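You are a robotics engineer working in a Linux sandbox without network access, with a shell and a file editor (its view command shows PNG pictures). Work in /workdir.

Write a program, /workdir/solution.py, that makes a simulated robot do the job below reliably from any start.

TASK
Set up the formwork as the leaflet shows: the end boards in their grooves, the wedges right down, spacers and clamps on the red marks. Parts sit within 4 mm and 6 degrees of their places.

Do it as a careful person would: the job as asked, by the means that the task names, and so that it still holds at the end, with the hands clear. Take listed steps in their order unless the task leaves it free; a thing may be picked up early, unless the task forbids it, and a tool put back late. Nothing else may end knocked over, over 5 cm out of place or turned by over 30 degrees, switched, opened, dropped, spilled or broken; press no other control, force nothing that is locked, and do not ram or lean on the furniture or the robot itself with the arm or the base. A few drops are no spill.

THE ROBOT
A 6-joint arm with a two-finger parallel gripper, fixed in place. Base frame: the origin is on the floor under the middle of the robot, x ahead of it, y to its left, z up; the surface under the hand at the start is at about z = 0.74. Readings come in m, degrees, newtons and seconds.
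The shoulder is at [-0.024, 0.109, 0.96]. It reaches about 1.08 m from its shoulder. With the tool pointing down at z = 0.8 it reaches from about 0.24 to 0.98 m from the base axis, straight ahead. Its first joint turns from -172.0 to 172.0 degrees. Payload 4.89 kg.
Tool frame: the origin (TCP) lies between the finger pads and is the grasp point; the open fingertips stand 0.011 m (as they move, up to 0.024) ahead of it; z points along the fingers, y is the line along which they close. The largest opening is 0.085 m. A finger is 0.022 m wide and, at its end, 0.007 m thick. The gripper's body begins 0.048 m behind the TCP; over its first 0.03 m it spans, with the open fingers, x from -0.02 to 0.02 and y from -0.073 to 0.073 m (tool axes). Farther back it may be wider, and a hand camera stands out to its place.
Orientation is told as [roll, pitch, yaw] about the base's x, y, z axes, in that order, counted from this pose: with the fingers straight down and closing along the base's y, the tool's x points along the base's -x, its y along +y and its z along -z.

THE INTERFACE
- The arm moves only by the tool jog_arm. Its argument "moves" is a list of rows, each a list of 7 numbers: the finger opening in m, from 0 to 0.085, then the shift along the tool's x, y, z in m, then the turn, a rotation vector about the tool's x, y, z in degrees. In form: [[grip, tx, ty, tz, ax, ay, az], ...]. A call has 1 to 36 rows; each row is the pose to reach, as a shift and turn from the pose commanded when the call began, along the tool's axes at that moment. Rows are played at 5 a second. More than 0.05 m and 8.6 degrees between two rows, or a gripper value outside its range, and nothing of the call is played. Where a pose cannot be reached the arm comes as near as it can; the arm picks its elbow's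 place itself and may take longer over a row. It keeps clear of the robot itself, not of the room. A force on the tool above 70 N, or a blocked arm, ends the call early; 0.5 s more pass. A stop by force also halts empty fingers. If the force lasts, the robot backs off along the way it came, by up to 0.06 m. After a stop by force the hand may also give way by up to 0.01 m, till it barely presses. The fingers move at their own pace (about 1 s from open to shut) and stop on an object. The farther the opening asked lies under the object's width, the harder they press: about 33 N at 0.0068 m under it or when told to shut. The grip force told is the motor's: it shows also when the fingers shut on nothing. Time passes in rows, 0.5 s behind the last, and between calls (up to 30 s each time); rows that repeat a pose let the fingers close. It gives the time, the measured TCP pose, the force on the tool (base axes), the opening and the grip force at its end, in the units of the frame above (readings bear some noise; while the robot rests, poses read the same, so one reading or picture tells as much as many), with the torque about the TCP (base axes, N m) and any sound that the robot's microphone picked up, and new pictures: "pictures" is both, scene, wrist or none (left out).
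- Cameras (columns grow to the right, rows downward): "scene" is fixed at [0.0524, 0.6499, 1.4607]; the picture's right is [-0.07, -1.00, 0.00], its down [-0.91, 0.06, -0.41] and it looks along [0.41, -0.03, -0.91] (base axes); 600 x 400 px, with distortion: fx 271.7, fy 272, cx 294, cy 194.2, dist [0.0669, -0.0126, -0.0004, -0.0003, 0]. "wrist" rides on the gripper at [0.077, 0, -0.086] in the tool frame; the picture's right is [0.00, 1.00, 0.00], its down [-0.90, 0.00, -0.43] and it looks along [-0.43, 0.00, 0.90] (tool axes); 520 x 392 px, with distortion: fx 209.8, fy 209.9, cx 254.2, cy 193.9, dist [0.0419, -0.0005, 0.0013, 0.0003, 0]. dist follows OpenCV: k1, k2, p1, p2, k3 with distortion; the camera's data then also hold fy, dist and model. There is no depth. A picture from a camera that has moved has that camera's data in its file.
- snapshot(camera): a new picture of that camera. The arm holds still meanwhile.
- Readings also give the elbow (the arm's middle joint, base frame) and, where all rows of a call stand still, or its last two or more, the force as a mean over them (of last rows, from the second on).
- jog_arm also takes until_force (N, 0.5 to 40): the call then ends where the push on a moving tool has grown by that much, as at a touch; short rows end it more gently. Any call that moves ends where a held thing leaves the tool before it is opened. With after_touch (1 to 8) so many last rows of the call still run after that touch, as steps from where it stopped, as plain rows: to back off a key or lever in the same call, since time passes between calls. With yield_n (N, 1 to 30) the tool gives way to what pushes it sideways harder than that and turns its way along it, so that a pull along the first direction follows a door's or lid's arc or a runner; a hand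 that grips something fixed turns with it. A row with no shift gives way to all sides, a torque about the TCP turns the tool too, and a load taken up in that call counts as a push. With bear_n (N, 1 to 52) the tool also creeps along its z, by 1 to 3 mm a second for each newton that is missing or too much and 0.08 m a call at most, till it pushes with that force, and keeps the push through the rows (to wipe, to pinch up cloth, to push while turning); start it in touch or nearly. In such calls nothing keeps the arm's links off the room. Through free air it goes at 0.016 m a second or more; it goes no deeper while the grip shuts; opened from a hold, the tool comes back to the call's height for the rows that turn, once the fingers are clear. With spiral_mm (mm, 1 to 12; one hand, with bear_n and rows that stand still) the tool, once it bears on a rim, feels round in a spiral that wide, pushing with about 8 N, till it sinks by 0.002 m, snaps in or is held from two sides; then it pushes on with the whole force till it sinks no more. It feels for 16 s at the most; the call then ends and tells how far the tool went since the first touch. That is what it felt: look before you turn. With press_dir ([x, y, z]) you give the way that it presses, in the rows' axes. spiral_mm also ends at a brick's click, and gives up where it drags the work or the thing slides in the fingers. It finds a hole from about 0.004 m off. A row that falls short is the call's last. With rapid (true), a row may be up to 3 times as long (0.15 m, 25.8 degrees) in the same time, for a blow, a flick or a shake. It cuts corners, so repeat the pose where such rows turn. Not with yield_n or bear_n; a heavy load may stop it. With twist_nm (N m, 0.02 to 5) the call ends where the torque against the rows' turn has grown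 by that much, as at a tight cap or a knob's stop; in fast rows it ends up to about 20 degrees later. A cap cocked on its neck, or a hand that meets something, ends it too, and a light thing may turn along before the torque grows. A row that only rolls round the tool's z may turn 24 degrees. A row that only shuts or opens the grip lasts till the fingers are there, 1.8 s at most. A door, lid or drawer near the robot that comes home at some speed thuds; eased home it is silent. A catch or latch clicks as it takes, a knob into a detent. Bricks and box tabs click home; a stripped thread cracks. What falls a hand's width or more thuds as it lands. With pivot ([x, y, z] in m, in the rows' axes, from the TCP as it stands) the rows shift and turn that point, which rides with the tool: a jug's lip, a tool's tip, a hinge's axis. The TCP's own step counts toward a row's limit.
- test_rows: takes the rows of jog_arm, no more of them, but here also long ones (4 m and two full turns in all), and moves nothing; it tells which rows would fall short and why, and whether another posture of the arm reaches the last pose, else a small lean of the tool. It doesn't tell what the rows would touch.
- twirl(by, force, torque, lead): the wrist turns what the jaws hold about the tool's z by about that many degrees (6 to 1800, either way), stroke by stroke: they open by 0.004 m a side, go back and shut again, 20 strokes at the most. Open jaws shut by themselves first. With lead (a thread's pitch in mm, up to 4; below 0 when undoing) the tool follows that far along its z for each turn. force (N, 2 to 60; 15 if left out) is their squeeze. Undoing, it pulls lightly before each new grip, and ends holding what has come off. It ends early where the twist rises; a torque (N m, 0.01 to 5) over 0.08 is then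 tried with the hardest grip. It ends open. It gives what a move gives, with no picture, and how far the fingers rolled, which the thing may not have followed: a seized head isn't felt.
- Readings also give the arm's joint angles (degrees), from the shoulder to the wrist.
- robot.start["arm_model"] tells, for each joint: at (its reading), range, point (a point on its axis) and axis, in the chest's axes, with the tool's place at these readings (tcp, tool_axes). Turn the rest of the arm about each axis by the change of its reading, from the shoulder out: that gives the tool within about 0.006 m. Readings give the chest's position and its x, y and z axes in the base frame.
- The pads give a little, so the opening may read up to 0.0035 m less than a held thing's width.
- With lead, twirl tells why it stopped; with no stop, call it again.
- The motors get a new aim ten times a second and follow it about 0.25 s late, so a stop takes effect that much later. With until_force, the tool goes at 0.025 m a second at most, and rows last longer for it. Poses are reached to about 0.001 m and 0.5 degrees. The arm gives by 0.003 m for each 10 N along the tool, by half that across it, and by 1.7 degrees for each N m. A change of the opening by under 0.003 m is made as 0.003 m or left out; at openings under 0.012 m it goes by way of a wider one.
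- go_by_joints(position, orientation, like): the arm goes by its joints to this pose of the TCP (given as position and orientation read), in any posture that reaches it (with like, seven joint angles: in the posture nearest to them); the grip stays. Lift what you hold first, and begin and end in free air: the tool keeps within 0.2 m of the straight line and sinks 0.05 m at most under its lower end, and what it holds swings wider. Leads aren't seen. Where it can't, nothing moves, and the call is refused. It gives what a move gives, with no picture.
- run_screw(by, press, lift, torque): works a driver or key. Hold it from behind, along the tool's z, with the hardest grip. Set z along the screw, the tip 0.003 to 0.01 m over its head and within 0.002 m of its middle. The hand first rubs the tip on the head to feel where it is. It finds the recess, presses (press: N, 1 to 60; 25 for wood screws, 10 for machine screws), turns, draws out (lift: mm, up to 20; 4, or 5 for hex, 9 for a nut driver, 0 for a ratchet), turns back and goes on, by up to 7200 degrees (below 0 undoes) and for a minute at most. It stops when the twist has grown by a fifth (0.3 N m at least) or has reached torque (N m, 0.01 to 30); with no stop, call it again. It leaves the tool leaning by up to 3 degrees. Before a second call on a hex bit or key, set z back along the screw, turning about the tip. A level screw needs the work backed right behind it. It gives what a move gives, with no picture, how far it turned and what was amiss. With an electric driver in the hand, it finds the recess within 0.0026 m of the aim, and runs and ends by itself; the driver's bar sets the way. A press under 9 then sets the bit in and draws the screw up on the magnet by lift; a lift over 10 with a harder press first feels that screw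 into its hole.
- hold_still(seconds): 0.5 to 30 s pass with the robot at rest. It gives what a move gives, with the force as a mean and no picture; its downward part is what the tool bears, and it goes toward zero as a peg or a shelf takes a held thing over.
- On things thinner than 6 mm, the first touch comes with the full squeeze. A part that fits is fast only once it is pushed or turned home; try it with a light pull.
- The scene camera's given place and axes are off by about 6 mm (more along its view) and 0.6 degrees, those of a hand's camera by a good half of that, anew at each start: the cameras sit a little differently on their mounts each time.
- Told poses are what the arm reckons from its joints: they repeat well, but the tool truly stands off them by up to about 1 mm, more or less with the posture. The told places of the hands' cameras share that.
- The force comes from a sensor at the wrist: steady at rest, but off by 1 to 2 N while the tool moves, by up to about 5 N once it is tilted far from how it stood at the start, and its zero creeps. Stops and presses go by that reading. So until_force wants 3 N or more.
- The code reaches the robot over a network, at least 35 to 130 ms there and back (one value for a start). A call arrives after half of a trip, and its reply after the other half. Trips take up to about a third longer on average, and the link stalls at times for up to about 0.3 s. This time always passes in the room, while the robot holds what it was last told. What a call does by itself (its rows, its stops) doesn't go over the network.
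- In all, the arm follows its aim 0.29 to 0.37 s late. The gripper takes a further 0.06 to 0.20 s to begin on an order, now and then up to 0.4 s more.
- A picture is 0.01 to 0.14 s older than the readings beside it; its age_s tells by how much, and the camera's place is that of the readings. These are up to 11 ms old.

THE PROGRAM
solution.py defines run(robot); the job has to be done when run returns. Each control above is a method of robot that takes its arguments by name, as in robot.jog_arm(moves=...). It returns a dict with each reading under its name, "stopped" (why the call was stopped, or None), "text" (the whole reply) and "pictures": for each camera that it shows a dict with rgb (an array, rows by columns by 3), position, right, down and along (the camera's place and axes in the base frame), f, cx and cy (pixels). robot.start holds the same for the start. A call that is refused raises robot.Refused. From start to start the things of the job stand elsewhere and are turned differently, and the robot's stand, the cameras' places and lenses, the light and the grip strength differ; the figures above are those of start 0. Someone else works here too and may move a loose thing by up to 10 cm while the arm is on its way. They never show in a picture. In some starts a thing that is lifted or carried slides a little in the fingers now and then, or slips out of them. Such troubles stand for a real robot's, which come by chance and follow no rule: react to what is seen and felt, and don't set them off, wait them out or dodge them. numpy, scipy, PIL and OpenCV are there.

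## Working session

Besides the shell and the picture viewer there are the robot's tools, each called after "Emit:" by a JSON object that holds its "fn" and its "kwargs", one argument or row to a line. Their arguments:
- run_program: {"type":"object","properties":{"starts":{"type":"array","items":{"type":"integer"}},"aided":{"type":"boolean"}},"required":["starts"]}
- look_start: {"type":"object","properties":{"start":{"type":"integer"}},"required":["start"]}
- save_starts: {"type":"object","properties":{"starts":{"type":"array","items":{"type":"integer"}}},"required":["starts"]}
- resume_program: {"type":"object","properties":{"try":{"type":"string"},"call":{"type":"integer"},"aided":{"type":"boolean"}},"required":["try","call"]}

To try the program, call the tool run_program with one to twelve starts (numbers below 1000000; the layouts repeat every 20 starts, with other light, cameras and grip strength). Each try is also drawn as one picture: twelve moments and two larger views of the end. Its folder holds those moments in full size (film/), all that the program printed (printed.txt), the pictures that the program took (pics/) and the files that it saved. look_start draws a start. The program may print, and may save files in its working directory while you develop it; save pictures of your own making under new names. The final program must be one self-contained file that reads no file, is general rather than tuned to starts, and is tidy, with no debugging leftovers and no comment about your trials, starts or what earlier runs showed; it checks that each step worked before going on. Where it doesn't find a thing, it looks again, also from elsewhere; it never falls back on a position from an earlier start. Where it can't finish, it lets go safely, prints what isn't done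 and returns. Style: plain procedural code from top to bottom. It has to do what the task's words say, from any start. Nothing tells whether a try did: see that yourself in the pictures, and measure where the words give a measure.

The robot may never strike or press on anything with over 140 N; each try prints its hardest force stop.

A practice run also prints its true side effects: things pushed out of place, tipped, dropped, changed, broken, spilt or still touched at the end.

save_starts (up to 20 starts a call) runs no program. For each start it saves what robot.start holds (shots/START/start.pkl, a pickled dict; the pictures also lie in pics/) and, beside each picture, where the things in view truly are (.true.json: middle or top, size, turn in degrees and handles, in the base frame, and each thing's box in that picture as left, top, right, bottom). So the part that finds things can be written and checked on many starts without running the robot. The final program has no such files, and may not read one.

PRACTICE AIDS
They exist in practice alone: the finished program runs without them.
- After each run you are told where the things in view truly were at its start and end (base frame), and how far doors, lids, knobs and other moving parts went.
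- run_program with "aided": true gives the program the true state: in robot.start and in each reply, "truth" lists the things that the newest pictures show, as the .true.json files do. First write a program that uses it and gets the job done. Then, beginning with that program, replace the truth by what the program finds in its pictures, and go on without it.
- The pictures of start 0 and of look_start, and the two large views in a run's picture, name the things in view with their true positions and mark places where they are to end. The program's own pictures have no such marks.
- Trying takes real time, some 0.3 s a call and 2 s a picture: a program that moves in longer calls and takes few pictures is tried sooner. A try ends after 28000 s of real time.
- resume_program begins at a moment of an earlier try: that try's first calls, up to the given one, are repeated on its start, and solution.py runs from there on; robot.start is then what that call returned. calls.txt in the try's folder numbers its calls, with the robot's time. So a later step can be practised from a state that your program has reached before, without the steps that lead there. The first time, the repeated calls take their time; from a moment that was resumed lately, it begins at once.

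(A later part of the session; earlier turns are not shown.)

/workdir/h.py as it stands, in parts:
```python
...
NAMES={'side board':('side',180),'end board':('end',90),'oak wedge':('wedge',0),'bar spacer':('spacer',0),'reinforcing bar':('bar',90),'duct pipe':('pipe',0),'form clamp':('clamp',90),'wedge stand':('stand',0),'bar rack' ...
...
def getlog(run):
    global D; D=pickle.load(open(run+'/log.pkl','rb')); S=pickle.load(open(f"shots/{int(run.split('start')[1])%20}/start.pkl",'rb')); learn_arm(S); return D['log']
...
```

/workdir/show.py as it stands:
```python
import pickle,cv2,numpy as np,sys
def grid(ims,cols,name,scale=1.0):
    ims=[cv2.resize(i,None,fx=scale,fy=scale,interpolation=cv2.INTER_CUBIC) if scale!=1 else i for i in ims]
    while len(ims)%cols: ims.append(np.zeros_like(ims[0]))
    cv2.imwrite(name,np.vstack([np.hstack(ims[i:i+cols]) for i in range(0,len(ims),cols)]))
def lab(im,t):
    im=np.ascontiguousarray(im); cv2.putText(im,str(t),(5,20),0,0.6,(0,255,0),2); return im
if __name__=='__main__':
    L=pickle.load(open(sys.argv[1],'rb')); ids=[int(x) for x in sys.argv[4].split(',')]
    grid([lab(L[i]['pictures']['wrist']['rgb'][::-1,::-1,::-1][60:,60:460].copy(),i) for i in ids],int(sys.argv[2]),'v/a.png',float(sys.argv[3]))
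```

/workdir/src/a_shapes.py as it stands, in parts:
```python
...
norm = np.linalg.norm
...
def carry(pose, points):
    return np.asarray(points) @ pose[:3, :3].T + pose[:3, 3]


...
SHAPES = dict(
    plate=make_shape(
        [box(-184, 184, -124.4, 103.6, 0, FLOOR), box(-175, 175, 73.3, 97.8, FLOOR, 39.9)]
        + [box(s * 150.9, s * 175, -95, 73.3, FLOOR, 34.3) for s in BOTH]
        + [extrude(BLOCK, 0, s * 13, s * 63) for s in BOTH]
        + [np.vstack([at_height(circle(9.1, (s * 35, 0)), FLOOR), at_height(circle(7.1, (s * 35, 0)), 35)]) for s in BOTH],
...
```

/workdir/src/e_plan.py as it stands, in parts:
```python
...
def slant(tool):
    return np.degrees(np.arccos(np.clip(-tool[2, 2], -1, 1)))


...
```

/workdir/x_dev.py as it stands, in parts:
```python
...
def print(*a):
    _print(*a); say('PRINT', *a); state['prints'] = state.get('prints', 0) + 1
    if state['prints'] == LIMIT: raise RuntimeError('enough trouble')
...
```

View /workdir/runs/009_start1/film.png

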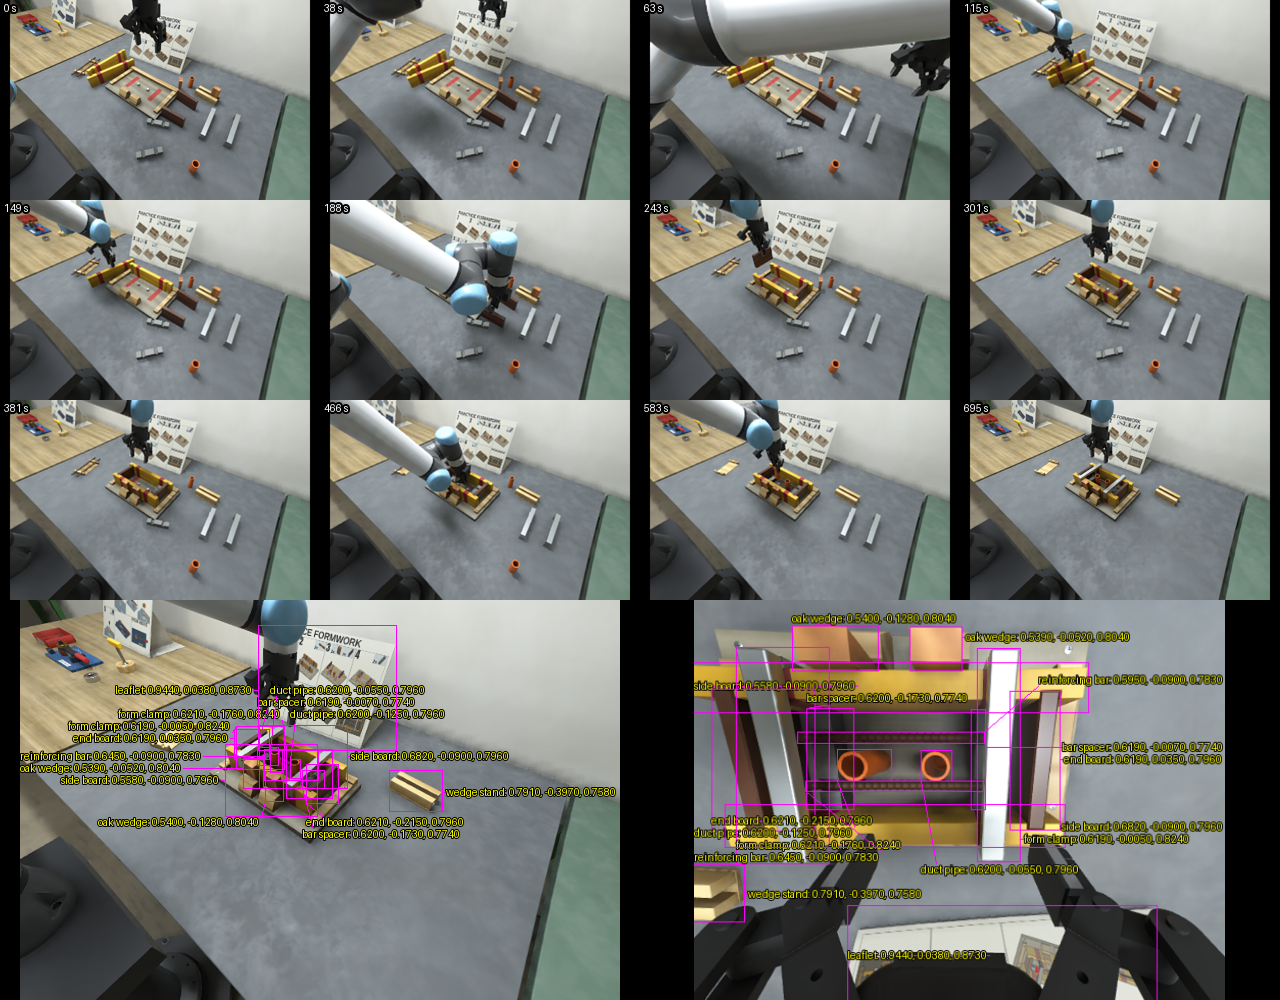

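```bash
cd /workdir && for s in 3 9; do echo START $s; grep -v -e inhand -e steer -e taken runs/009_start$s/trace.txt | cut -c1-150 | tail -n +12 | head -50; done
```

```text
START 3
[167 c63 p24]   lined [-0.2  0.2  0.1][ 0. -0.  0.] goal [ -0.  -64.6  21. ] [-0.  0.  0.] slant 0
[173 c66 p24]   touch 4 3.3 short [-0.3  0.5 -1.9]
[173 c66 p24]   lower True [-0.2 -0.4  0.2][ 0.   0.1 -0.1] [-0.3  0.5 -1.9]
[184 c72 p26]   inspect side ('side', -1) [ 0.2 -2.3  0.2][-0.   0.1 -0.1]
[184 c72 p26] === fill ('end', 1)
[184 c72 p26] take [292.8  72.4   0. ] [-0.   0.  17.5] cost 0.3 grasp [-0.   0.  72.5] slant 0 30.8 
[207 c83 p29]   lined [0.1 0.2 0. ][ 0. -0.  0.] goal [125.2  -1.2  20.9] [ 0.  -0.  90.1] slant 0
[218 c86 p29]   touch 4 3.1 short [-0.1  0.7  0.4]
[218 c86 p29]   lower True [0.3 0.  0.1][-0.3 -0.1 -0.1] [-0.1  0.7  0.4]
[226 c92 p31]   inspect end ('end', 1) [-1.  -1.6 -0.9][-0.7  0.3 -0.1]
[226 c92 p31] === fill ('end', -1)
[226 c92 p31] take [280.8   3.2   0. ] [ 0.  -0.   2.3] cost 0.3 grasp [-0.   0.  72.5] slant 0 30.8 
[249 c103 p34]   lined [ 0.1 -0.2  0. ][-0.  0. -0.] goal [-124.9   -0.9   21.1] [ 0. -0. 90.] slant 1
[261 c106 p34]   touch 4 3.9 short [0.  0.8 0.3]
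[261 c106 p34]   lower True [-0.   0.6  0.9][ 0.2 -0.   0.3] [0.  0.8 0.3]
[269 c112 p36]   inspect end ('end', 1) [-1.4 -2.6 -1.2][-1.3  0.6 -0.4]
[269 c112 p36]   inspect end ('end', -1) [-1.4  2.7 -2.7][ 0.8 -0.  -0.1]
[269 c112 p36] === fill ('end', -1)
[269 c112 p36] take [-127.7   -1.4   18.3] [ 0.8 -0.  89.9] cost 0.1 grasp [-0.   0.  72.5] slant 1 30.8 
[282 c119 p37] PRINT end board: there is no clear way for the hand
[293 c125 p39]   lined [0. 0. 0.][0. 0. 0.] goal [-440. -320.    0.] [ -0.   -0.1 135. ] slant 0
[298 c126 p39]   touch 4 2.7 short [0.1 0.7 0.8]
[298 c126 p39]   lower True [-0.1  0.3 -0.3][ 0.2 -0.1  0.1] [0.1 0.7 0.8]
[309 c132 p41]   inspect side ('side', -1) [-1.1 -2.2  0.2][-0.1  0.  -0.1]
[309 c132 p41]   inspect side ('side', 1) [ 1.1 -0.1  0.2][-0.2 -0.  -0. ]
[309 c132 p41]   inspect end ('end', 1) [-1.4 -1.3 -1.3][-1.3  0.4 -0.3]
[309 c132 p41] === fill ('end', -1)
[309 c132 p41] take [-440. -320.    0.] [ -0.   -0.1 135. ] cost 0.0 grasp [-0.   0.  72.5] slant 0 30.8 
[332 c143 p44]   lined [-0.1 -0.3  0.1][-0.  0. -0.] goal [-126.1   -1.    21.1] [ 0. -0. 90.] slant 0
[342 c145 p44]   touch 4 2.5 short [0.2 0.8 0.5]
[342 c145 p44]   lower True [ 0.1 -0.  -0.5][-0.1 -0.2 -0.1] [0.2 0.8 0.5]
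[350 c151 p46]   inspect end ('end', 1) [-1.6 -1.3 -1.2][-1.4  0.6 -0.4]
[350 c151 p46]   inspect end ('end', -1) [-1.3  3.3 -2.7][0.9 0.7 0.6]
[350 c151 p46] === fill ('end', -1)
[350 c151 p46] take [-128.3   -1.3   18.3] [ 0.9  0.7 90.6] cost 0.1 grasp [-0.   0.  72.5] slant 1 30.8 
[363 c158 p47] PRINT end board: there is no clear way for the hand
[375 c164 p49]   lined [0. 0. 0.][0. 0. 0.] goal [-440. -320.    0.] [ -0.   -0.1 135. ] slant 1
[379 c165 p49]   touch 4 2.6 short [-0.1  0.2  0.4]
[379 c165 p49]   lower True [-0.1  0.8 -0.5][ 0.2 -0.2  0.3] [-0.1  0.2  0.4]
[391 c171 p51] === fill ('end', -1)
[391 c171 p51] take [-440. -320.    0.] [ -0.   -0.1 135. ] cost 0.0 grasp [-0.   0.  72.5] slant 0 30.8 
[414 c182 p54]   lined [ 0.2 -0.1  0.1][-0. -0. -0.] goal [-126.1   -1.    21.1] [ 0. -0. 90.] slant 1
[425 c185 p54]   touch 4 4.1 short [-0.2  0.3  0.8]
[425 c185 p54]   lower True [-0.2  0.1  1.1][-0.   0.1 -0.1] [-0.2  0.3  0.8]
[434 c191 p56]   inspect end ('end', -1) [-1.6  3.9 -2.9][0.8 0.1 0. ]
[434 c191 p56] === fill ('end', -1)
[434 c191 p56] take [-128.9   -1.6   18.1] [ 0.8  0.1 90. ] cost 0.1 grasp [-0.   0.  72.5] slant 1 30.8 
[450 c202 p59]   lined [ 0.  -0.1  0.1][-0.  0. -0.] goal [-126.1   -1.1   21.1] [ 0. -0. 90.] slant 1
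[462 c205 p59]   touch 4 3.8 short [0.2 1.  0.1]
[462 c205 p59]   lower True [0.1 0.3 0.8][ 0.2 -0.   0.3] [0.2 1.  0.1]
START 9
[168 c65 p24]   lined [-0.2  0.1 -0.1][-0.  0.  0.] goal [ -0.  -64.6  21. ] [ 0.  0. -0.] slant 7
[176 c69 p24]   touch 4 3.8 short [ 0.6  0.1 -1.6]
[176 c69 p24]   lower True [-0.5 -0.5  0.8][-0.1  0.2  0.1] [ 0.6  0.1 -1.6]
[188 c75 p26]   inspect side ('side', -1) [-0.3 -2.   0.2][-0.1  0.1  0.1]
[188 c75 p26] === fill ('end', 1)
[188 c75 p26] take [254.7  40.2   0.1] [-0.  -0.   7.4] cost 0.4 grasp [-0.   0.  72.5] slant 0 30.8 
[210 c86 p29]   lined [ 0.1 -0.2  0.1][ 0.  0. -0.] goal [124.9  -1.1  20.9] [ 0.   0.  89.8] slant 0
[220 c88 p29]   touch 4 3.2 short [ 0.3 -0.1  1.1]
[220 c88 p29]   lower True [ 0.1 -0.3  0.2][-0.3  0.   0.1] [ 0.3 -0.1  1.1]
[227 c94 p31]   inspect end ('end', 1) [-3.2 -2.1 -1.3][-1.   0.5 -0.5]
[227 c94 p31] === fill ('end', 1)
[227 c94 p31] take [127.1  -3.2  19.7] [-1.   0.5 89.5] cost 0.1 grasp [-0.   0.  72.5] slant 1 30.8 
[245 c105 p34]   lined [ 0.1 -0.4  0.1][ 0.  0. -0.] goal [125.4  -1.2  20.9] [ 0.   0.  89.9] slant 0
[255 c107 p34]   touch 4 2.4 short [ 0.1 -0.7  0.4]
[255 c107 p34]   lower True [ 0.3 -0.  -0.6][-0. -0.  0.] [ 0.1 -0.7  0.4]
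[262 c113 p36]   inspect end ('end', 1) [-2.5 -1.1 -0.9][-0.6  0.  -0. ]
[262 c113 p36] === fill ('end', -1)
[262 c113 p36] take [291.   84.5  -0.1] [0.  0.  1.6] cost 0.4 grasp [-0.   0.  72.5] slant 0 30.8 
[286 c124 p39]   lined [ 0.6 -0.4  0.1][-0.  0. -0.] goal [-124.5   -1.3   21.1] [ 0.   0.  89.9] slant 0
[296 c126 p39]   touch 4 2.7 short [-0.1 -0.4  0.7]
[296 c126 p39]   lower True [ 0.4 -0.3 -0.3][-0.1 -0.1  0.2] [-0.1 -0.4  0.7]
[304 c132 p41]   inspect end ('end', 1) [-2.9 -2.5 -1.7][-1.3  0.   0. ]
[304 c132 p41]   inspect end ('end', -1) [-0.7  1.8 -2.6][ 0.8 -0.1  0.2]
[304 c132 p41] === fill ('end', -1)
[304 c132 p41] take [-126.8   -0.7   18.4] [ 0.8 -0.1 90.2] cost 0.2 grasp [-0.   0.  72.5] slant 1 30.8 
[320 c143 p44]   lined [ 0.5 -0.1  0.1][-0.  0.  0.] goal [-124.1   -1.3   21.1] [ 0.   0.  90.1] slant 0
[324 c145 p44]   touch 4 68.0 short [-0.5  0.1  0.7]
[324 c145 p44]   lower False [ 0.5  1.5 65. ][-0.2 -0.2  0. ] [-0.5  0.1  0.7]
[327 c148 p45]   lined [ 0.6 -0.1  0.2][-0.  0.  0.] goal [-124.1   -1.3   21.1] [ 0.   0.  90.1] slant 1
[334 c152 p45]   touch 4 68.6 short [ 0.2 -0.2  0. ]
[334 c152 p45]   lower False [ 0.3  1.  65.6][ 0.3 -0.1  0.2] [ 0.2 -0.2  0. ]
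[336 c155 p46]   lined [ 0.6 -0.2  0.2][-0.   0.   0.1] goal [-124.1   -1.3   21.1] [ 0.   0.  90.1] slant 1
[348 c158 p46]   touch 4 1.2 short [-0.1 -0.3  0.9]
[348 c158 p46]   lower True [ 0.5 -0.2 -2. ][-0.1  0.1  0.1] [-0.1 -0.3  0.9]
[356 c164 p48]   inspect end ('end', 1) [-2.9 -1.8 -1.3][-1.2  0.3 -0. ]
[356 c164 p48]   inspect end ('end', -1) [-0.9  1.9 -2.9][0.7 0.2 0.4]
[356 c164 p48] === fill ('end', -1)
[356 c164 p48] take [-126.9   -0.9   18.1] [ 0.7  0.2 90.4] cost 0.2 grasp [-0.   0.  72.5] slant 1 30.8 
[368 c171 p49] PRINT end board: there is no clear way for the hand
[380 c177 p51]   lined [0. 0. 0.][0. 0. 0.] goal [-400. -320.    0.] [  0.   -0.  134.9] slant 0
[384 c178 p51]   touch 4 3.1 short [ 0.7 -0.3  1.1]
[384 c178 p51]   lower True [ 1.1 -0.1 -0. ][-0.1 -0.1 -0.1] [ 0.7 -0.3  1.1]
[395 c184 p53]   inspect side ('side', 1) [ 0.9 -0.2  0.3][-0.5 -0.1 -0. ]
[395 c184 p53]   inspect side ('side', -1) [-0.3 -1.9  0.3][-0.1 -0.   0.1]
[395 c184 p53]   inspect end ('end', 1) [-2.7 -1.3 -1. ][-1.2  0.2  0.2]
[395 c184 p53] === fill ('end', -1)
[395 c184 p53] take [-400. -320.    0.] [  0.   -0.  134.9] cost 0.1 grasp [-0.   0.  72.5] slant 0 30.8 
[417 c195 p56]   lined [ 0.7 -0.2  0.1][-0.  0.  0.] goal [-125.6   -1.2   21.1] [ 0.   0.  90.2] slant 0
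[427 c197 p56]   touch 4 2.7 short [ 0.1 -0.5  0.8]
[427 c197 p56]   lower True [ 0.1  0.5 -0.3][ 0.2 -0.1  0. ] [ 0.1 -0.5  0.8]
```

```bash
cd /workdir && grep -v -e taken runs/009_start0/trace.txt | cut -c1-140 | sed -n '20,200p' | awk 'NR<75 || NR>140' | grep -v "touch" | head -110; cat ov.py
```

```text
[170 c65 p24]   lower True [-0.1  0.1  0.6][ 0.3  0.  -0.1] [-0.7 -0.5 -2.1]
[181 c71 p26]   inspect side ('side', -1) [-0.1 -1.9  0.2][-0.1 -0.  -0. ]
[181 c71 p26] === fill ('end', 1)
[181 c71 p26] take [247.5  54.2  -0.2] [ 0.  -0.   1.9] cost 0.4 grasp [-0.   0.  72.5] slant 0 30.8 
[202 c80 p28]   inhand [-0.2  0.  -0. ][-0.3  0.7 -0.1]
[204 c82 p29]   inhand [-0.3 -0.2  0.1][-0.   0.3 -0.2]
[204 c82 p29]   lined [0.3 0.1 0.2][ 0. -0. -0.] goal [125.   -0.8  21. ] [-0.  -0.  89.9] slant 1
[206 c83 p29]   steer 1 [-0.3 -0.3 -0.2][-0.1  0.   0.2]
[214 c84 p29]   lower True [-0.3  0.1  0.5][-0.1  0.1  0.2] [-0.2 -0.1  0.5]
[222 c90 p31]   inspect end ('end', 1) [-1.1 -1.2 -1.1][-0.9  0.2  0.1]
[222 c90 p31] === fill ('end', -1)
[222 c90 p31] take [265.4 -12.4  -0. ] [ -0.   -0.  157.8] cost 0.5 grasp [-0.   0.  72.5] slant 0 30.8 
[242 c99 p33]   inhand [13.9  0.2  1.5][ -0.1 -11.1  -0.3]
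[244 c101 p34]   inhand [3.2 0.  0.6][ 0.  -2.6 -0. ]
[246 c103 p35]   inhand [0.2 0.  0. ][ 0.  -0.1  0. ]
[246 c103 p35]   lined [-0.  -0.1  0.1][-0.  0. -0.] goal [-124.9   -0.9   21. ] [-0.  -0.  90.1] slant 14
[250 c106 p35]   steer 3 [-0.4 -0.4 -0.2][-0.2  0.2  0. ]
[253 c107 p35]   lower False [-0.5 -0.3 64.3][-0.2  0.3  0. ] [-0.1  0.4  0.1]
[255 c110 p36]   inhand [ 0.2 -0.  -0. ][ 0. -0.  0.]
[255 c110 p36]   lined [ 0.  -0.1  0.1][-0.  0. -0.] goal [-124.9   -0.9   21. ] [-0.  -0.  90.1] slant 14
[259 c112 p36]   steer 2 [-0.2  0.2  0.2][ 0.1 -0.1 -0. ]
[261 c113 p36]   lower False [ 0.4 -0.1 64.5][ 0.1 -0.  -0. ] [-0.2  0.9  0.5]
[263 c116 p37]   inhand [-0.1  0.1  0. ][-0. -0. -0.]
[263 c116 p37]   lined [-0.1 -0.1  0.1][-0. -0. -0.] goal [-124.9   -0.9   21. ] [-0.  -0.  90.1] slant 14
[265 c117 p37]   steer 1 [-0.1 -0.1  0.2][-0.3  0.1  0. ]
[268 c118 p37]   lower False [-0.3 -0.1 64.2][-0.2  0.2  0. ] [-0.5  0.4  0. ]
[270 c121 p38]   inhand [-0. -0.  0.][0. 0. 0.]
[270 c121 p38]   lined [-0.1 -0.1  0.1][-0.  0. -0.] goal [-124.9   -0.9   21. ] [-0.  -0.  90.1] slant 14
[272 c122 p38]   steer 1 [-0.1  0.5 -0.3][ 0.1 -0.2 -0.1]
[274 c123 p38]   lower False [ 0.2  0.4 64.4][ 0.1 -0.1 -0.1] [-0.2  0.4  0.2]
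[277 c126 p39]   inhand [-0.2 -0.   0. ][0. 0. 0.]
[277 c126 p39]   lined [-0.3 -0.2  0.1][-0.   0.  -0.1] goal [-124.9   -0.9   21. ] [-0.  -0.  90.1] slant 14
[280 c128 p39]   steer 2 [ 0.   0.1 -0.7][-0.2  0.2  0.1]
[282 c129 p39]   lower False [-0.   0.1 64.4][-0.1  0.3  0.1] [-0.1  0.6  0.6]
[285 c132 p40]   inhand [0.1 0.  0. ][-0. -0. -0.]
[285 c132 p40]   lined [-0.1 -0.2  0.1][-0.  -0.  -0.1] goal [-124.9   -0.9   21. ] [-0.  -0.  90.1] slant 14
[287 c133 p40]   steer 1 [-0.   0.5  0.3][ 0.1 -0.2 -0. ]
[289 c134 p40]   lower False [ 0.1  0.5 64.1][ 0.1 -0.2  0.1] [-0.1  1.1  0.1]
[292 c137 p41]   inhand [0.1 0.1 0. ][-0. -0. -0.]
[292 c137 p41]   lined [-0.1  0.   0.1][-0.  0. -0.] goal [-124.9   -0.9   21. ] [-0.  -0.  90.1] slant 14
[296 c140 p41]   steer 3 [ 0.  -0.7  0.1][ 0.1 -0.3 -0.1]
[299 c141 p41]   lower False [ 0.6  0.1 64.3][ 0.1 -0.2 -0.1] [-0.6  0.5  0.3]
[301 c144 p42]   inhand [ 0.  -0.2  0. ][0.1 0.  0.1]
[301 c144 p42]   lined [-0.2 -0.2  0. ][-0.  0. -0.] goal [-124.9   -0.9   21. ] [-0.  -0.  90.1] slant 14
[303 c145 p42]   steer 1 [ 0.3  0.3 -0.2][-0.1  0.1  0.1]
[306 c146 p42]   lower False [-0.3  0.1 64.4][-0.1  0.2  0.1] [ 0.1  0.4 -0.1]
[307 c147 p42] PRINT end board: the part does not go in
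[315 c151 p43]   inhand [ 0.1  0.1 -0. ][-0.1  0.1 -0.1]
[317 c153 p44]   inhand [-0.1  0.   0. ][-0. -0.  0.]
[317 c153 p44]   lined [0. 0. 0.][0. 0. 0.] goal [-400. -320.    0.] [ -0.    0.  135.2] slant 14
[319 c154 p44]   lower False [ 0.1  0.3 17.3][ 0.1 -0.3  0.2] [0.1 0.4 0.3]
[321 c157 p45]   inhand [-0. -0.  0.][ 0. -0.  0.]
[321 c157 p45]   lined [0. 0. 0.][0. 0. 0.] goal [-400. -320.    0.] [ -0.    0.  135.2] slant 14
[323 c158 p45]   lower False [ 0.5 -0.4 17.7][ 0.1  0.2 -0.3] [-0.2  0.2  0.2]
[326 c161 p46]   inhand [0.1 0.  0. ][-0. -0. -0.]
[326 c161 p46]   lined [0. 0. 0.][0. 0. 0.] goal [-400. -320.    0.] [ -0.    0.  135.2] slant 14
[328 c162 p46]   lower False [-0.1  0.2 17.6][-0.4  0.1  0.2] [-0.3  0.9  0.1]
[330 c165 p47]   inhand [0.1 0.  0. ][-0. -0. -0.]
[330 c165 p47]   lined [0. 0. 0.][0. 0. 0.] goal [-400. -320.    0.] [ -0.    0.  135.2] slant 14
[332 c166 p47]   lower False [-0.3  0.6 17.4][ 0.1 -0.4 -0.3] [-0.2  0.4  0.1]
[334 c169 p48]   inhand [-0.2  0.   0. ][-0. -0. -0.]
[498 c266 p73]   inhand [-0.2  0.2 -0. ][-0.1  0.1 -0.1]
[500 c268 p74]   inhand [ 0.1 -0.4  0.2][-0.2 -0.  -0.1]
[500 c268 p74]   lined [-0.1  0.1  0. ][-0.   0.  -0.1] goal [-38.  -78.9  27.3] [ -3.4   0.  180. ] slant 30
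[502 c269 p74]   steer 1 [-0.   0.1  0.6][ 0.1 -0.1 -0. ]
[506 c270 p74]   lower True [ 0.5 -0.5 -0. ][ 0.  -0.1 -0.1] [-1.1 -0.8 -0.3]
[518 c276 p76]   inspect end ('end', -1) [ 0.2  5.2 -4.1][ 1.4 -0.2  0. ]
[518 c276 p76]   inspect wedge ('wedge', -1) [-1.5 -0.4  0.6][-0.5  0.2 -0.1]
[518 c276 p76]   inspect wedge ('wedge', 1) [ 1.  -0.8  0.4][-0.7 -0.6 -0.2]
[518 c276 p76] === fill ('spacer', 1)
[518 c276 p76] take [ 304.2 -271.     0.1] [  0.    0.  102.4] cost 4.8 grasp [-0.   0.  36.3] slant 0 38 
[540 c285 p78]   inhand [-0.   0.1  0.4][-0.2 -0.1 -0.2]
[543 c287 p79]   inhand [-0.2  0.1  0.3][-0.  0. -0.]
[543 c287 p79]   lined [0.2 0.1 0.3][ 0. -0. -0.] goal [84.5 -0.  24.4] [-18.   0.  90.] slant 18
[545 c288 p79]   steer 1 [-0.3 -0.2  0.6][-0.  -0.1 -0.1]
[553 c289 p79]   lower True [ 0.3 -0.4  0.1][-0.  -0.1 -0.1] [0.9 0.8 0.8]
[561 c295 p81]   inspect end ('end', -1) [ 0.3  5.3 -3.9][ 1.5 -0.3 -0. ]
[561 c295 p81]   inspect wedge ('wedge', -1) [-1.5 -0.   0.8][-0.3  0.2 -0.2]
[561 c295 p81]   inspect spacer ('spacer', 1) [0.  0.1 0.1][ 0.1  0.2 -0.1]
[561 c295 p81] === fill ('spacer', -1)
[561 c295 p81] take [ 192.  -138.7    0.1] [-0.   0.   5.3] cost 7.1 grasp [15.   0.  36.3] slant 0 38 
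[584 c304 p83]   inhand [0.4 0.1 0.5][ 0.1 -0.2 -0.1]
[586 c306 p84]   inhand [-0.1  0.3  0.1][-0.  -0.  -0.1]
[586 c306 p84]   lined [-0.1  0.1  0.1][-0. -0. -0.] goal [-84.6  -0.2  23.8] [15.  0. 90.] slant 15
[589 c307 p84]   steer 1 [-0.5 -0.2 -0.4][-0.2  0.1  0.2]
[596 c308 p84]   lower True [0.  0.4 0.5][-0.2  0.1  0.2] [-0.4 -0.6  0.3]
[604 c314 p86]   inspect wedge ('wedge', -1) [-1.9 -0.7  0.4][-0.6  0.4 -0.2]
[604 c314 p86]   inspect spacer ('spacer', -1) [-0.5 -1.5  0.5][-0.3  0.   0.2]
[604 c314 p86] === fill ('bar', 1)
[604 c314 p86] take [-413.4   13.    16.5] [-0.   0.  83.1] cost 8.8 grasp [-0.   0.  21.5] slant 4 26.4 
[637 c323 p88]   inhand [-0.1 -0.1 -0. ][-0.  -0.  -0.3]
[653 c326 p89]   inhand [-1.   0.6  0.1][ 0.1  0.2 -0. ]
[653 c326 p89]   lined [ 0.2  0.4 -0. ][-0.  -0.  -0.1] goal [ 0.  24.8 43.2] [16.  -0.   0.2] slant 16
[656 c328 p89]   steer 2 [ 0.3  0.2 -0.1][ 0.1  0.1 -0. ]
[659 c329 p89]   lower True [-0.2  0.8  2. ][ 0.2 -0.3 -0. ] [ 0.2  0.3 -0.7]
[670 c335 p91]   inspect side ('side', -1) [-0.   1.1  0.3][0.  0.  0.2]
[670 c335 p91]   inspect end ('end', -1) [ 1.   5.8 -4.1][ 1.8 -0.1  0.1]
[670 c335 p91]   inspect end ('end', 1) [-0.2 -1.5 -1.2][-1.2 -0.1  0.2]
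[670 c335 p91]   inspect wedge ('wedge', 1) [1.  0.5 0.4][-0.7 -0.6  0.3]
exec(open('h.py').read())
L=getlog(glob.glob('runs/'+sys.argv[1]+'*')[0]); sc=float(sys.argv[3]); crop=eval(sys.argv[5]) if len(sys.argv)>5 else None
grid([tile(L,abs(int(i)),sc,crop,not i.startswith('-')) for i in sys.argv[4].split(',')],int(sys.argv[2]),'v/a.png')
```

```bash
cd /workdir && python ov.py 009_start3 2 2 34,35,-34,-35 2>&1 | tail -3
```

```text
(no output)
```

View /workdir/v/a.png

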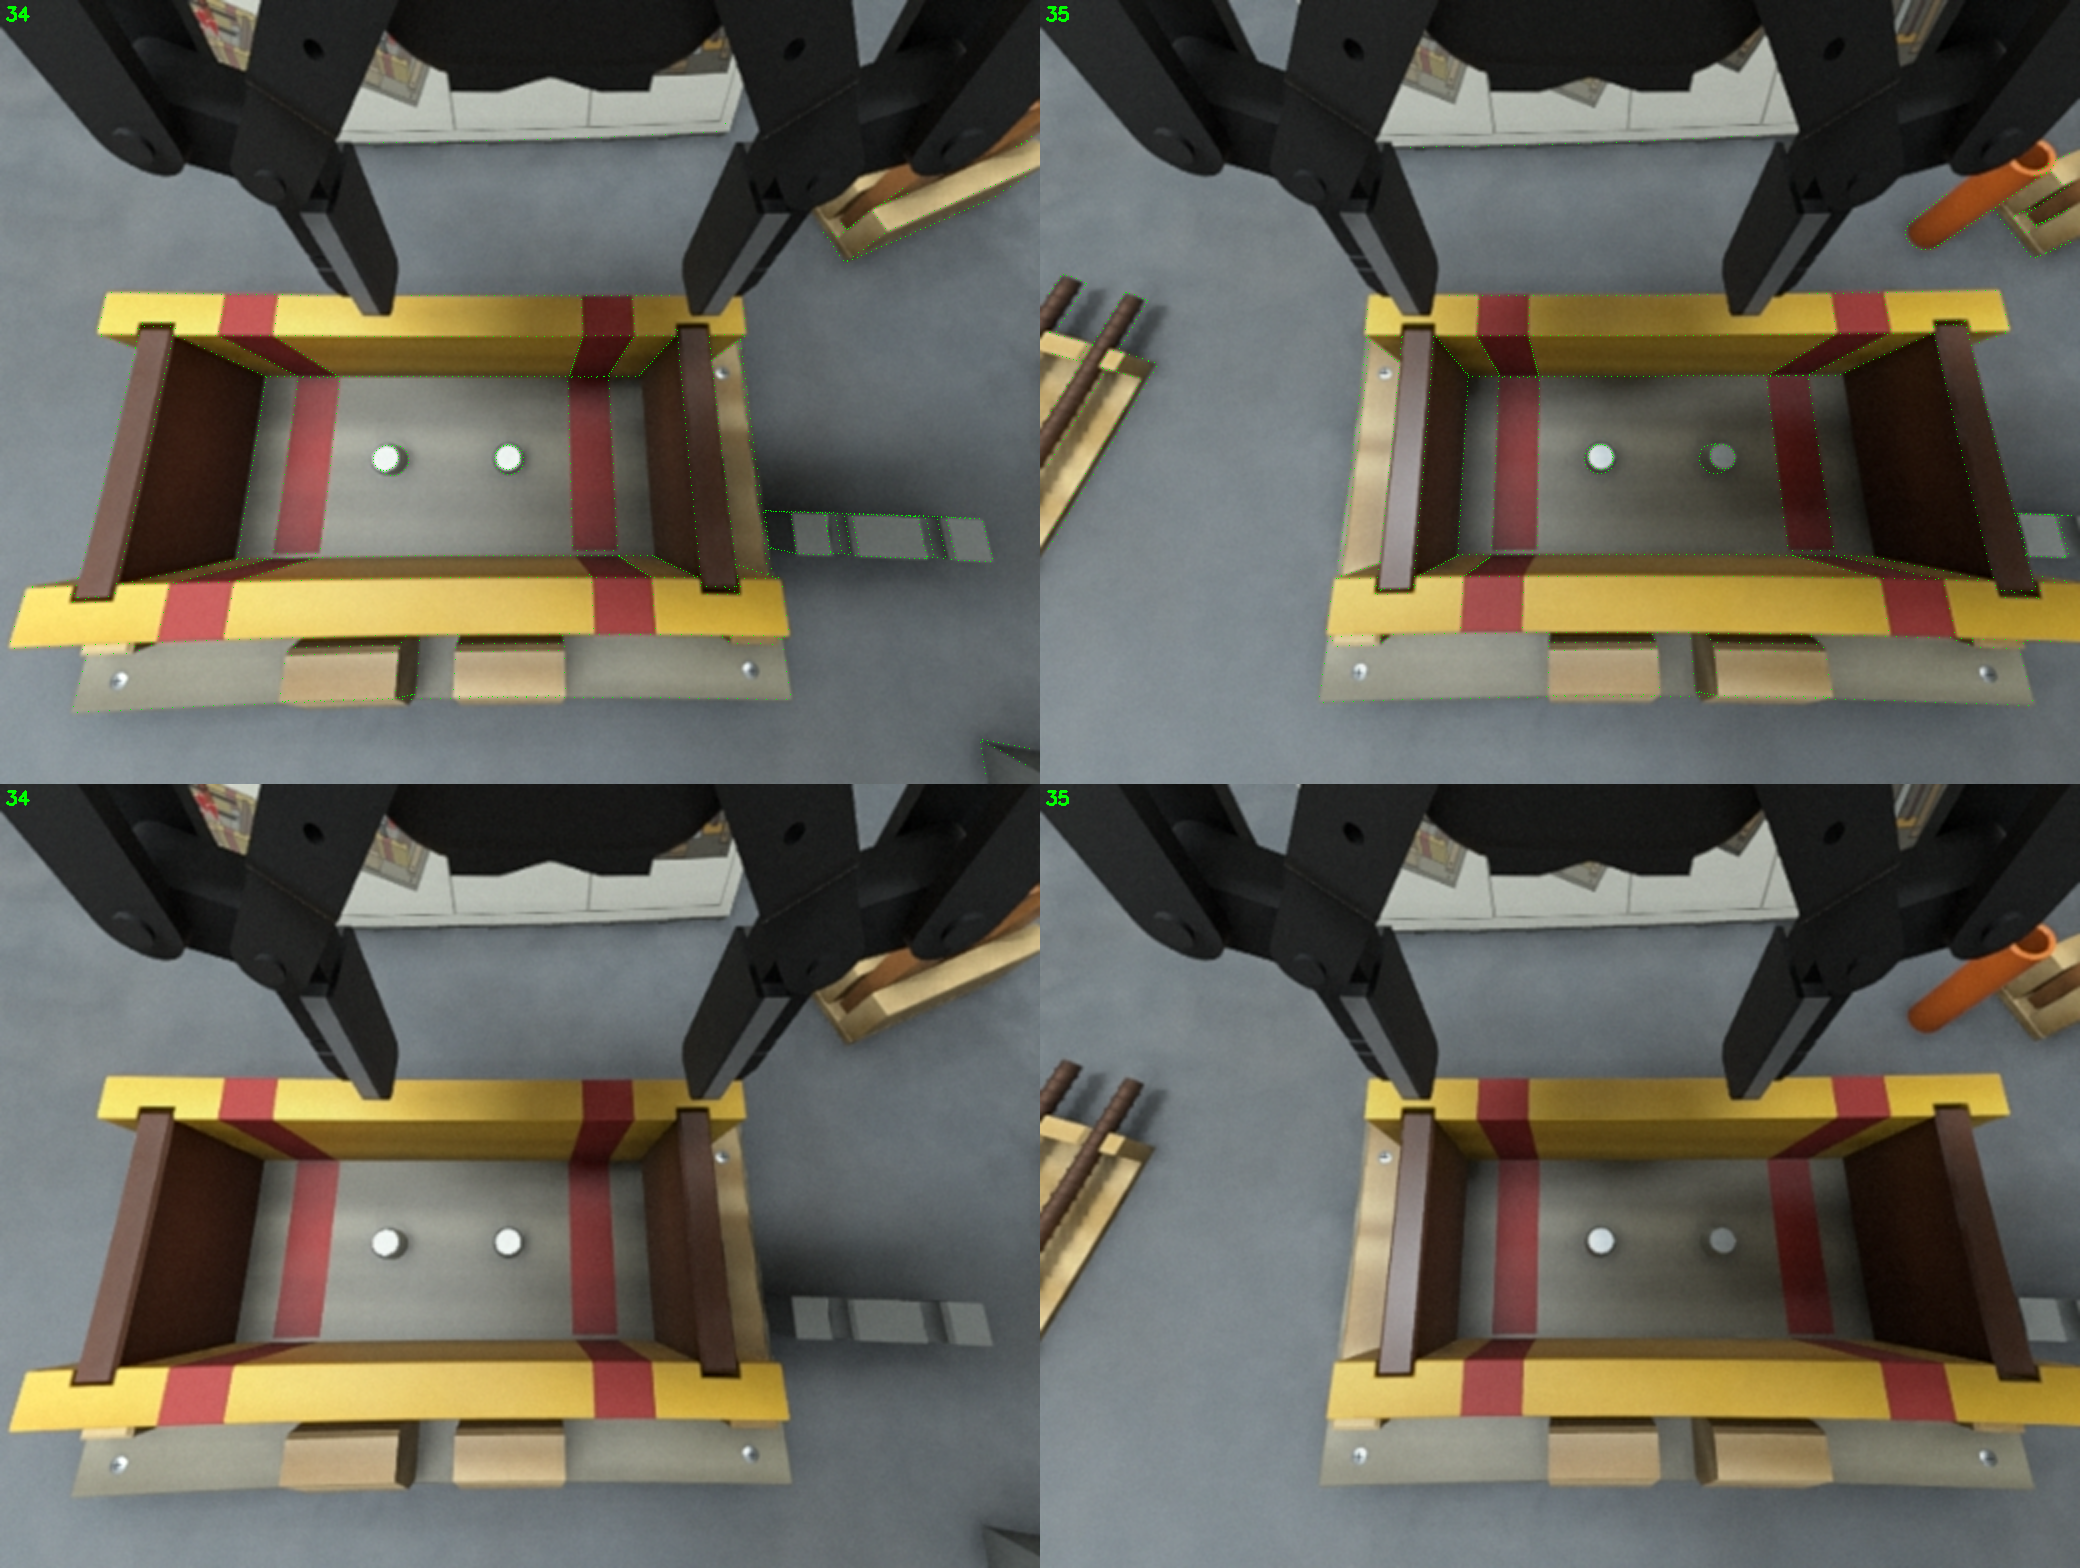

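```bash
cd /workdir && python ov.py 009_start0 4 2 31,-32,33,34,-27,-33,-34,44 "(150,370,0,392)" 2>&1 | tail -3; python - <<'EOF'
exec(open('h.py').read())
L=getlog('runs/009_start0')
for i in (27,32,33,34,44):
    e=L[i]; print(i,e['opening'],[ (t['name'],t['centre'],t['tilt'],t['yaw'],t['foot_top_z']) for t in e['truth'] if t['name']=='end board'], e['tool'][:3,3], slant(e['tool']))
print(L[33]['truth'][0])
EOF
```

```text
27 14.7 [('end board', [0.61, 0.39, 0.775], 0, 23.0, [0.74, 0.81]), ('end board', [0.518, 0.497, 0.908], 1, 135.0, [0.873, 0.943])] [518.4  498.33 944.  ] 0.19999999999981224
32 14.7 [('end board', [0.341, 0.673, 0.901], 0, -45.0, [0.866, 0.936]), ('end board', [0.518, 0.497, 0.796], 0, 135.0, [0.761, 0.831])] [341.   674.43 943.1 ] 0.22360670692763843
33 14.7 [('end board', [0.336, 0.668, 0.872], 11, -44.0, [0.827, 0.918]), ('end board', [0.518, 0.497, 0.796], 0, 135.0, [0.761, 0.831])] [341.3  674.23 913.6 ] 10.900453158894074
34 14.7 [('end board', [0.334, 0.667, 0.873], 13, -45.0, [0.825, 0.92]), ('end board', [0.518, 0.497, 0.796], 0, 135.0, [0.761, 0.831])] [341.7  674.53 913.4 ] 13.601442788736968
44 14.7 [('end board', [-0.077, 0.634, 0.795], 14, 0.0, [0.747, 0.843]), ('end board', [0.518, 0.497, 0.796], 0, 135.0, [0.761, 0.831])] [-77.2  645.13 835.7 ] 14.000350002287863
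{'name': 'side board', 'centre': [0.476, 0.631, 0.796], 'size': [0.3, 0.021, 0.07], 'yaw': -45.0, 'tilt': 0, 'foot_top_z': [0.761, 0.831]}
```

View /workdir/v/a.png

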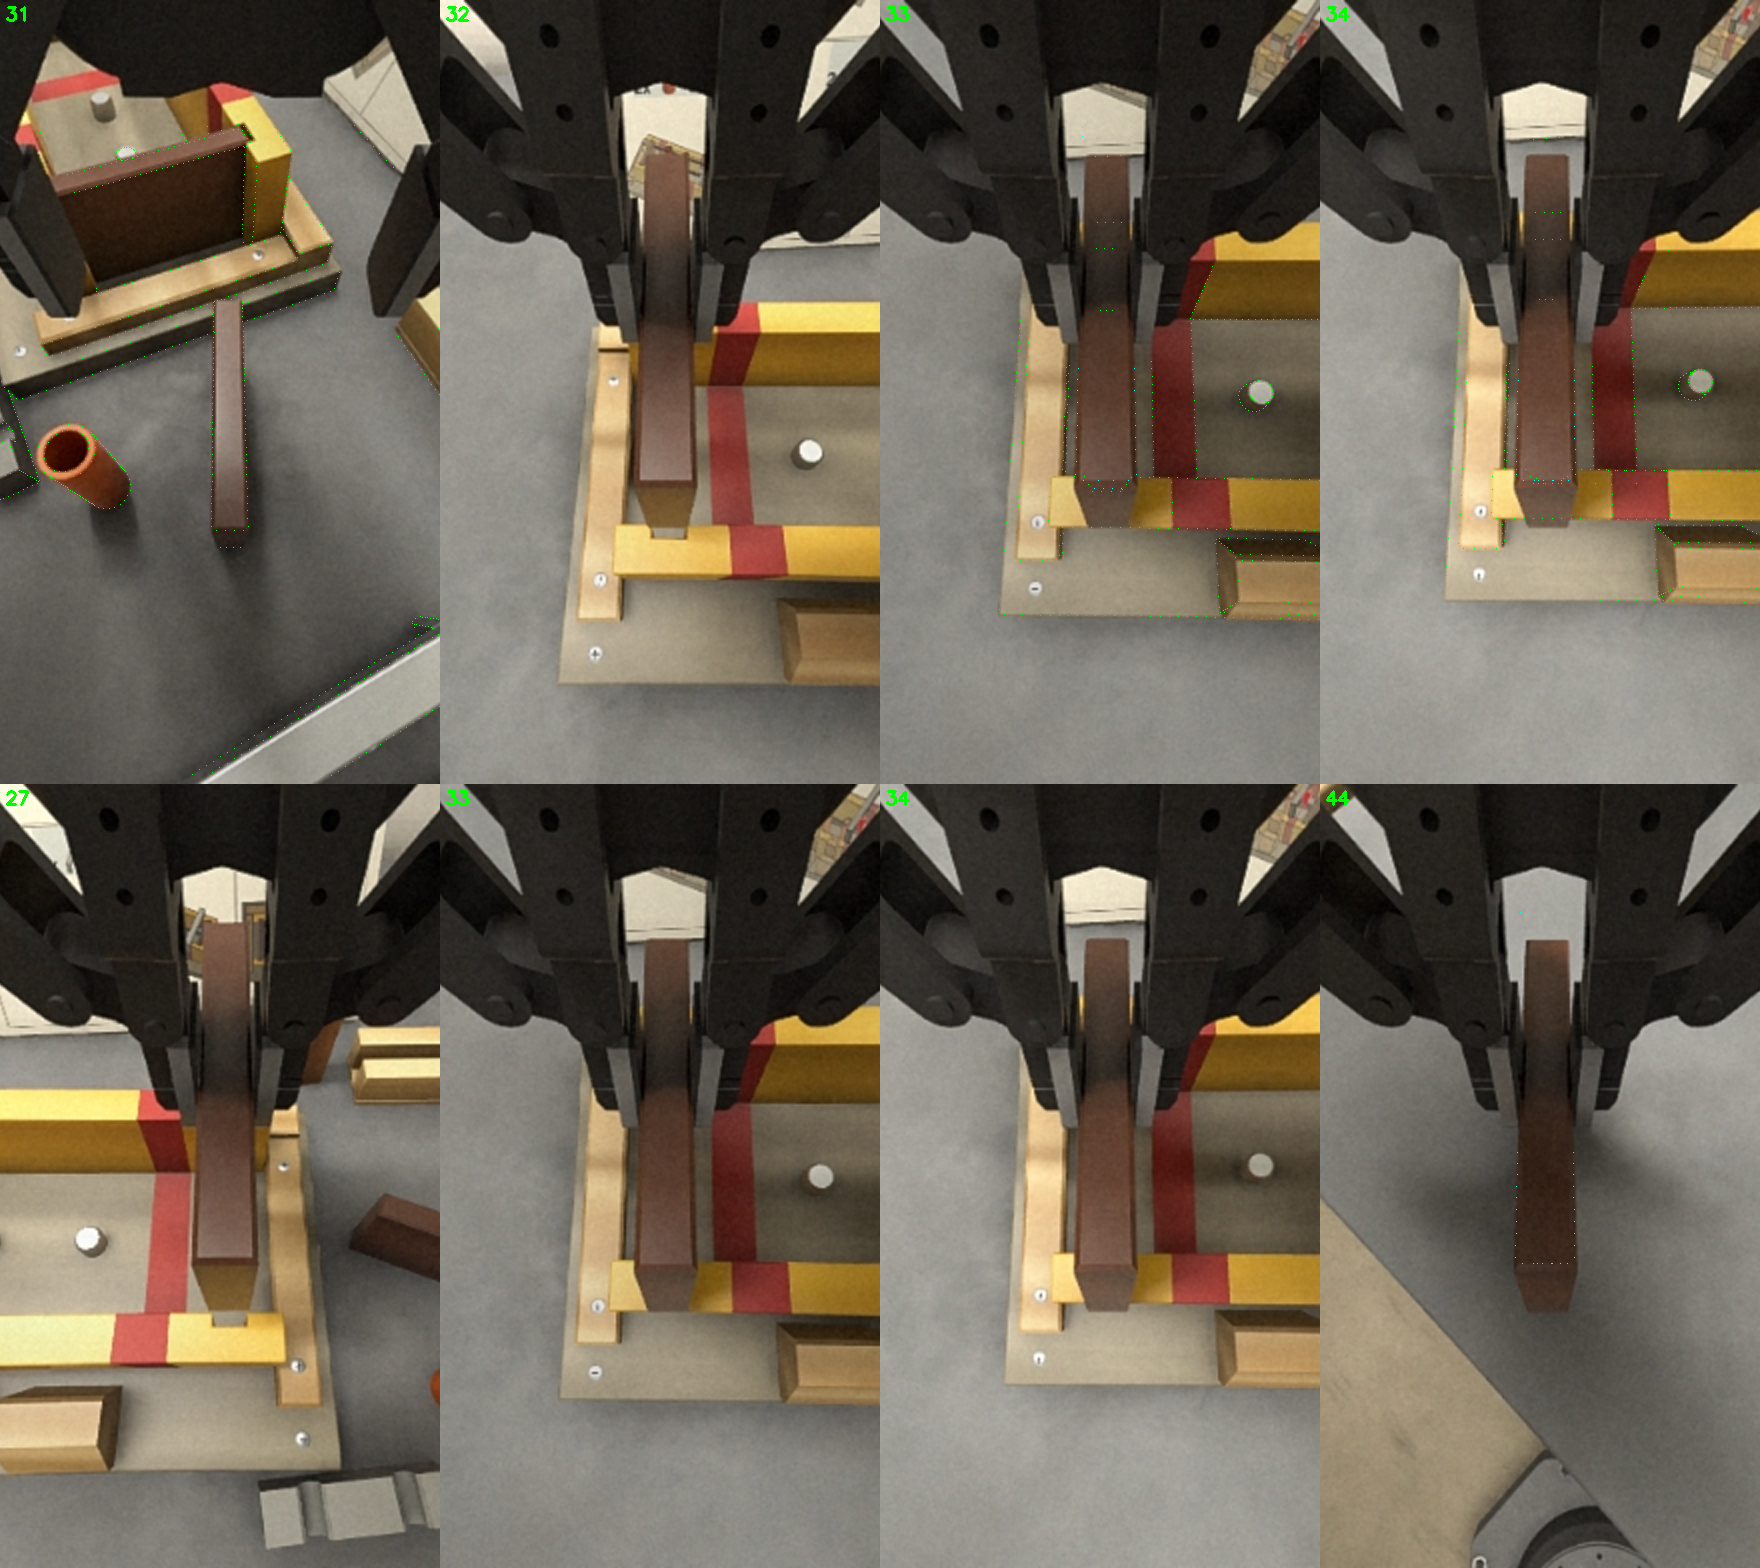

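```bash
cd /workdir && python ov.py 009_start1 6 2 -37,-47,-57,-67,-77,-78,37,47,57,67,77,79 "(180,340,0,392)" 2>&1 | tail -3; python - <<'EOF'
exec(open('h.py').read())
for run in sorted(glob.glob('runs/009*')):
  L=getlog(run); print(run)
  for i,e in enumerate(L):
    h=e['held']
    if not h: continue
    k=h['thing']['kind']; nx=L[i+1]['held'] if i+1<len(L) else None
    p=e['tool']@h['pose']; m=carry(p,SHAPES[k]['middle'])
    c=[t for t in e['truth'] or [] if NAMES.get(t['name'],[0])[0]==k]
    if not c: print(i,k,'no truth'); continue
    t=min(c,key=lambda t:norm(np.array(t['centre'])*1000-m)); d=e['tool'][:3,:3].T@(np.array(t['centre'])*1000-m)
    tilt=np.degrees(np.arccos(abs(p[2,2]))) if k!='bar' else 0
    if norm(d)>1.6 or (k!='bar' and abs(tilt-t['tilt'])>1.5): print('  ',i,k,d,'tilt %.1f'%tilt,t['tilt'],end=';')
  print()
EOF
```

```text
runs/009_start0
   22 side [1.82 0.23 3.18] tilt 0.2 0;   23 side [ 1.42 -0.04 -0.85] tilt 0.3 0;   27 end [ 1.38 -0.67 -1.49] tilt 0.2 1;   28 end [ 0.65 -0.93 -1.62] tilt 0.2 0;   32 end [ 1.72 -0.94  4.95] tilt 0.2 0;   33 end [ 7.99 -0.93  6.06] tilt 0.2 11;   34 end [10.33 -0.3   6.36] tilt 0.1 13;   35 end [10.77 -0.86  6.78] tilt 0.1 14;   36 end [10.11 -0.83  5.99] tilt 0.2 14;   37 end [10.41 -0.34  6.9 ] tilt 0.3 14;   38 end [10.4  -0.45  6.81] tilt 0.2 14;   39 end [ 9.98 -0.6   6.43] tilt 0.3 14;   40 end [10.37 -1.28  6.71] tilt 0.3 14;   41 end [10.62 -1.46  6.98] tilt 0.3 14;   42 end [10.89  0.19  6.66] tilt 0.3 14;   43 end [11.08 -1.06  7.09] tilt 0.2 14;   44 end [10.54 -0.57  6.88] tilt 0.3 14;   45 end [10.61 -0.16  6.41] tilt 0.4 14;   46 end [10.9  -0.97  6.68] tilt 0.3 14;   47 end [11.37 -0.23  6.49] tilt 0.2 14;   48 end [11.18 -0.67  6.7 ] tilt 0.2 14;   49 end [10.65 -0.83  6.37] tilt 0.3 14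;   50 end [10.05 -0.6   7.16] tilt 0.2 14;   51 end [10.7  -0.56  6.74] tilt 0.3 14;   52 end [11.09 -0.38  6.93] tilt 0.2 14;   53 end [10.67 -0.86  6.47] tilt 0.2 14;   54 end [11.05 -0.74  6.85] tilt 0.3 14;   55 end [11.01 -0.22  7.05] tilt 0.2 14;   56 end [10.79 -0.27  6.8 ] tilt 0.4 14;   57 end [10.8  -1.19  7.15] tilt 0.4 14;   58 end [ 1.61 -0.61 -1.15] tilt 0.2 1;   82 spacer [ 0.1  -1.3  -1.23] tilt 15.2 15;   87 bar [ 1.08  0.44 -1.57] tilt 0.0 90;   88 bar [-0.47  0.59 -1.8 ] tilt 0.0 87;
runs/009_start1
   28 end [-1.43 -0.47 -0.98] tilt 0.4 0;   32 end [-2.02  0.43 -0.58] tilt 0.4 1;   33 end [-1.11  0.64 -0.98] tilt 0.2 0;   79 clamp [ 1.66 -1.3  -0.82] tilt 0.5 11;   80 clamp [-1.05 -1.17 -1.72] tilt 0.1 6;   81 clamp [  0.84   0.31 -11.32] tilt 0.2 0;   87 clamp [ 1.34 -0.19 -1.8 ] tilt 0.2 4;
runs/009_start3
   18 side [ 0.47  1.07 -1.31] tilt 0.2 0;   28 end [-1.41  0.5  -1.27] tilt 0.2 0;   37 end [-0.23  0.19 -4.69] tilt 0.1 1;   38 end [-1.6   0.75 -1.61] tilt 0.1 1;   42 end [-1.66  0.38 -1.89] tilt 0.1 0;   43 end [-0.51  0.47 -1.87] tilt 0.2 0;   47 end [-0.8   0.07 -3.94] tilt 0.2 1;   48 end [-0.58  0.4  -2.19] tilt 0.3 0;   52 end [-0.68  0.65 -1.89] tilt 0.1 0;   57 end [-0.51 -0.15 -4.29] tilt 0.3 0;   62 end [-0.72  0.   -4.45] tilt 0.7 0;   63 end [-0.4   0.56 -4.23] tilt 0.2 0;   67 end [-1.48 -0.06 -1.08] tilt 0.2 0;   68 end [-1.2   0.86 -1.94] tilt 0.2 0;
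runs/009_start9
   32 end [-1.55  1.68 -0.61] tilt 0.2 1;   33 end [-0.1   1.6  -0.89] tilt 0.1 1;   38 end [0.73 1.51 0.45] tilt 0.3 0;   42 end [ 0.17  0.48 -2.19] tilt 0.0 1;   43 end [ 0.65  1.38 -2.01] tilt 0.3 1;   44 end [ 1.66  1.15 -2.2 ] tilt 0.2 1;   45 end [ 1.76  1.22 -1.81] tilt 0.3 1;   49 end [-0.61  0.96 -2.49] tilt 0.3 1;   55 end [ 0.62  1.94 -0.68] tilt 0.1 0;   59 end [-0.2   0.74 -2.75] tilt 0.2 1;   64 end [1.51 1.12 0.1 ] tilt 0.2 1;   65 end [ 1.94  1.09 -0.07] tilt 0.2 1;   69 end [ 0.62  0.81 -2.36] tilt 0.4 1;   75 end [0.46 1.54 0.44] tilt 0.2 0;
```

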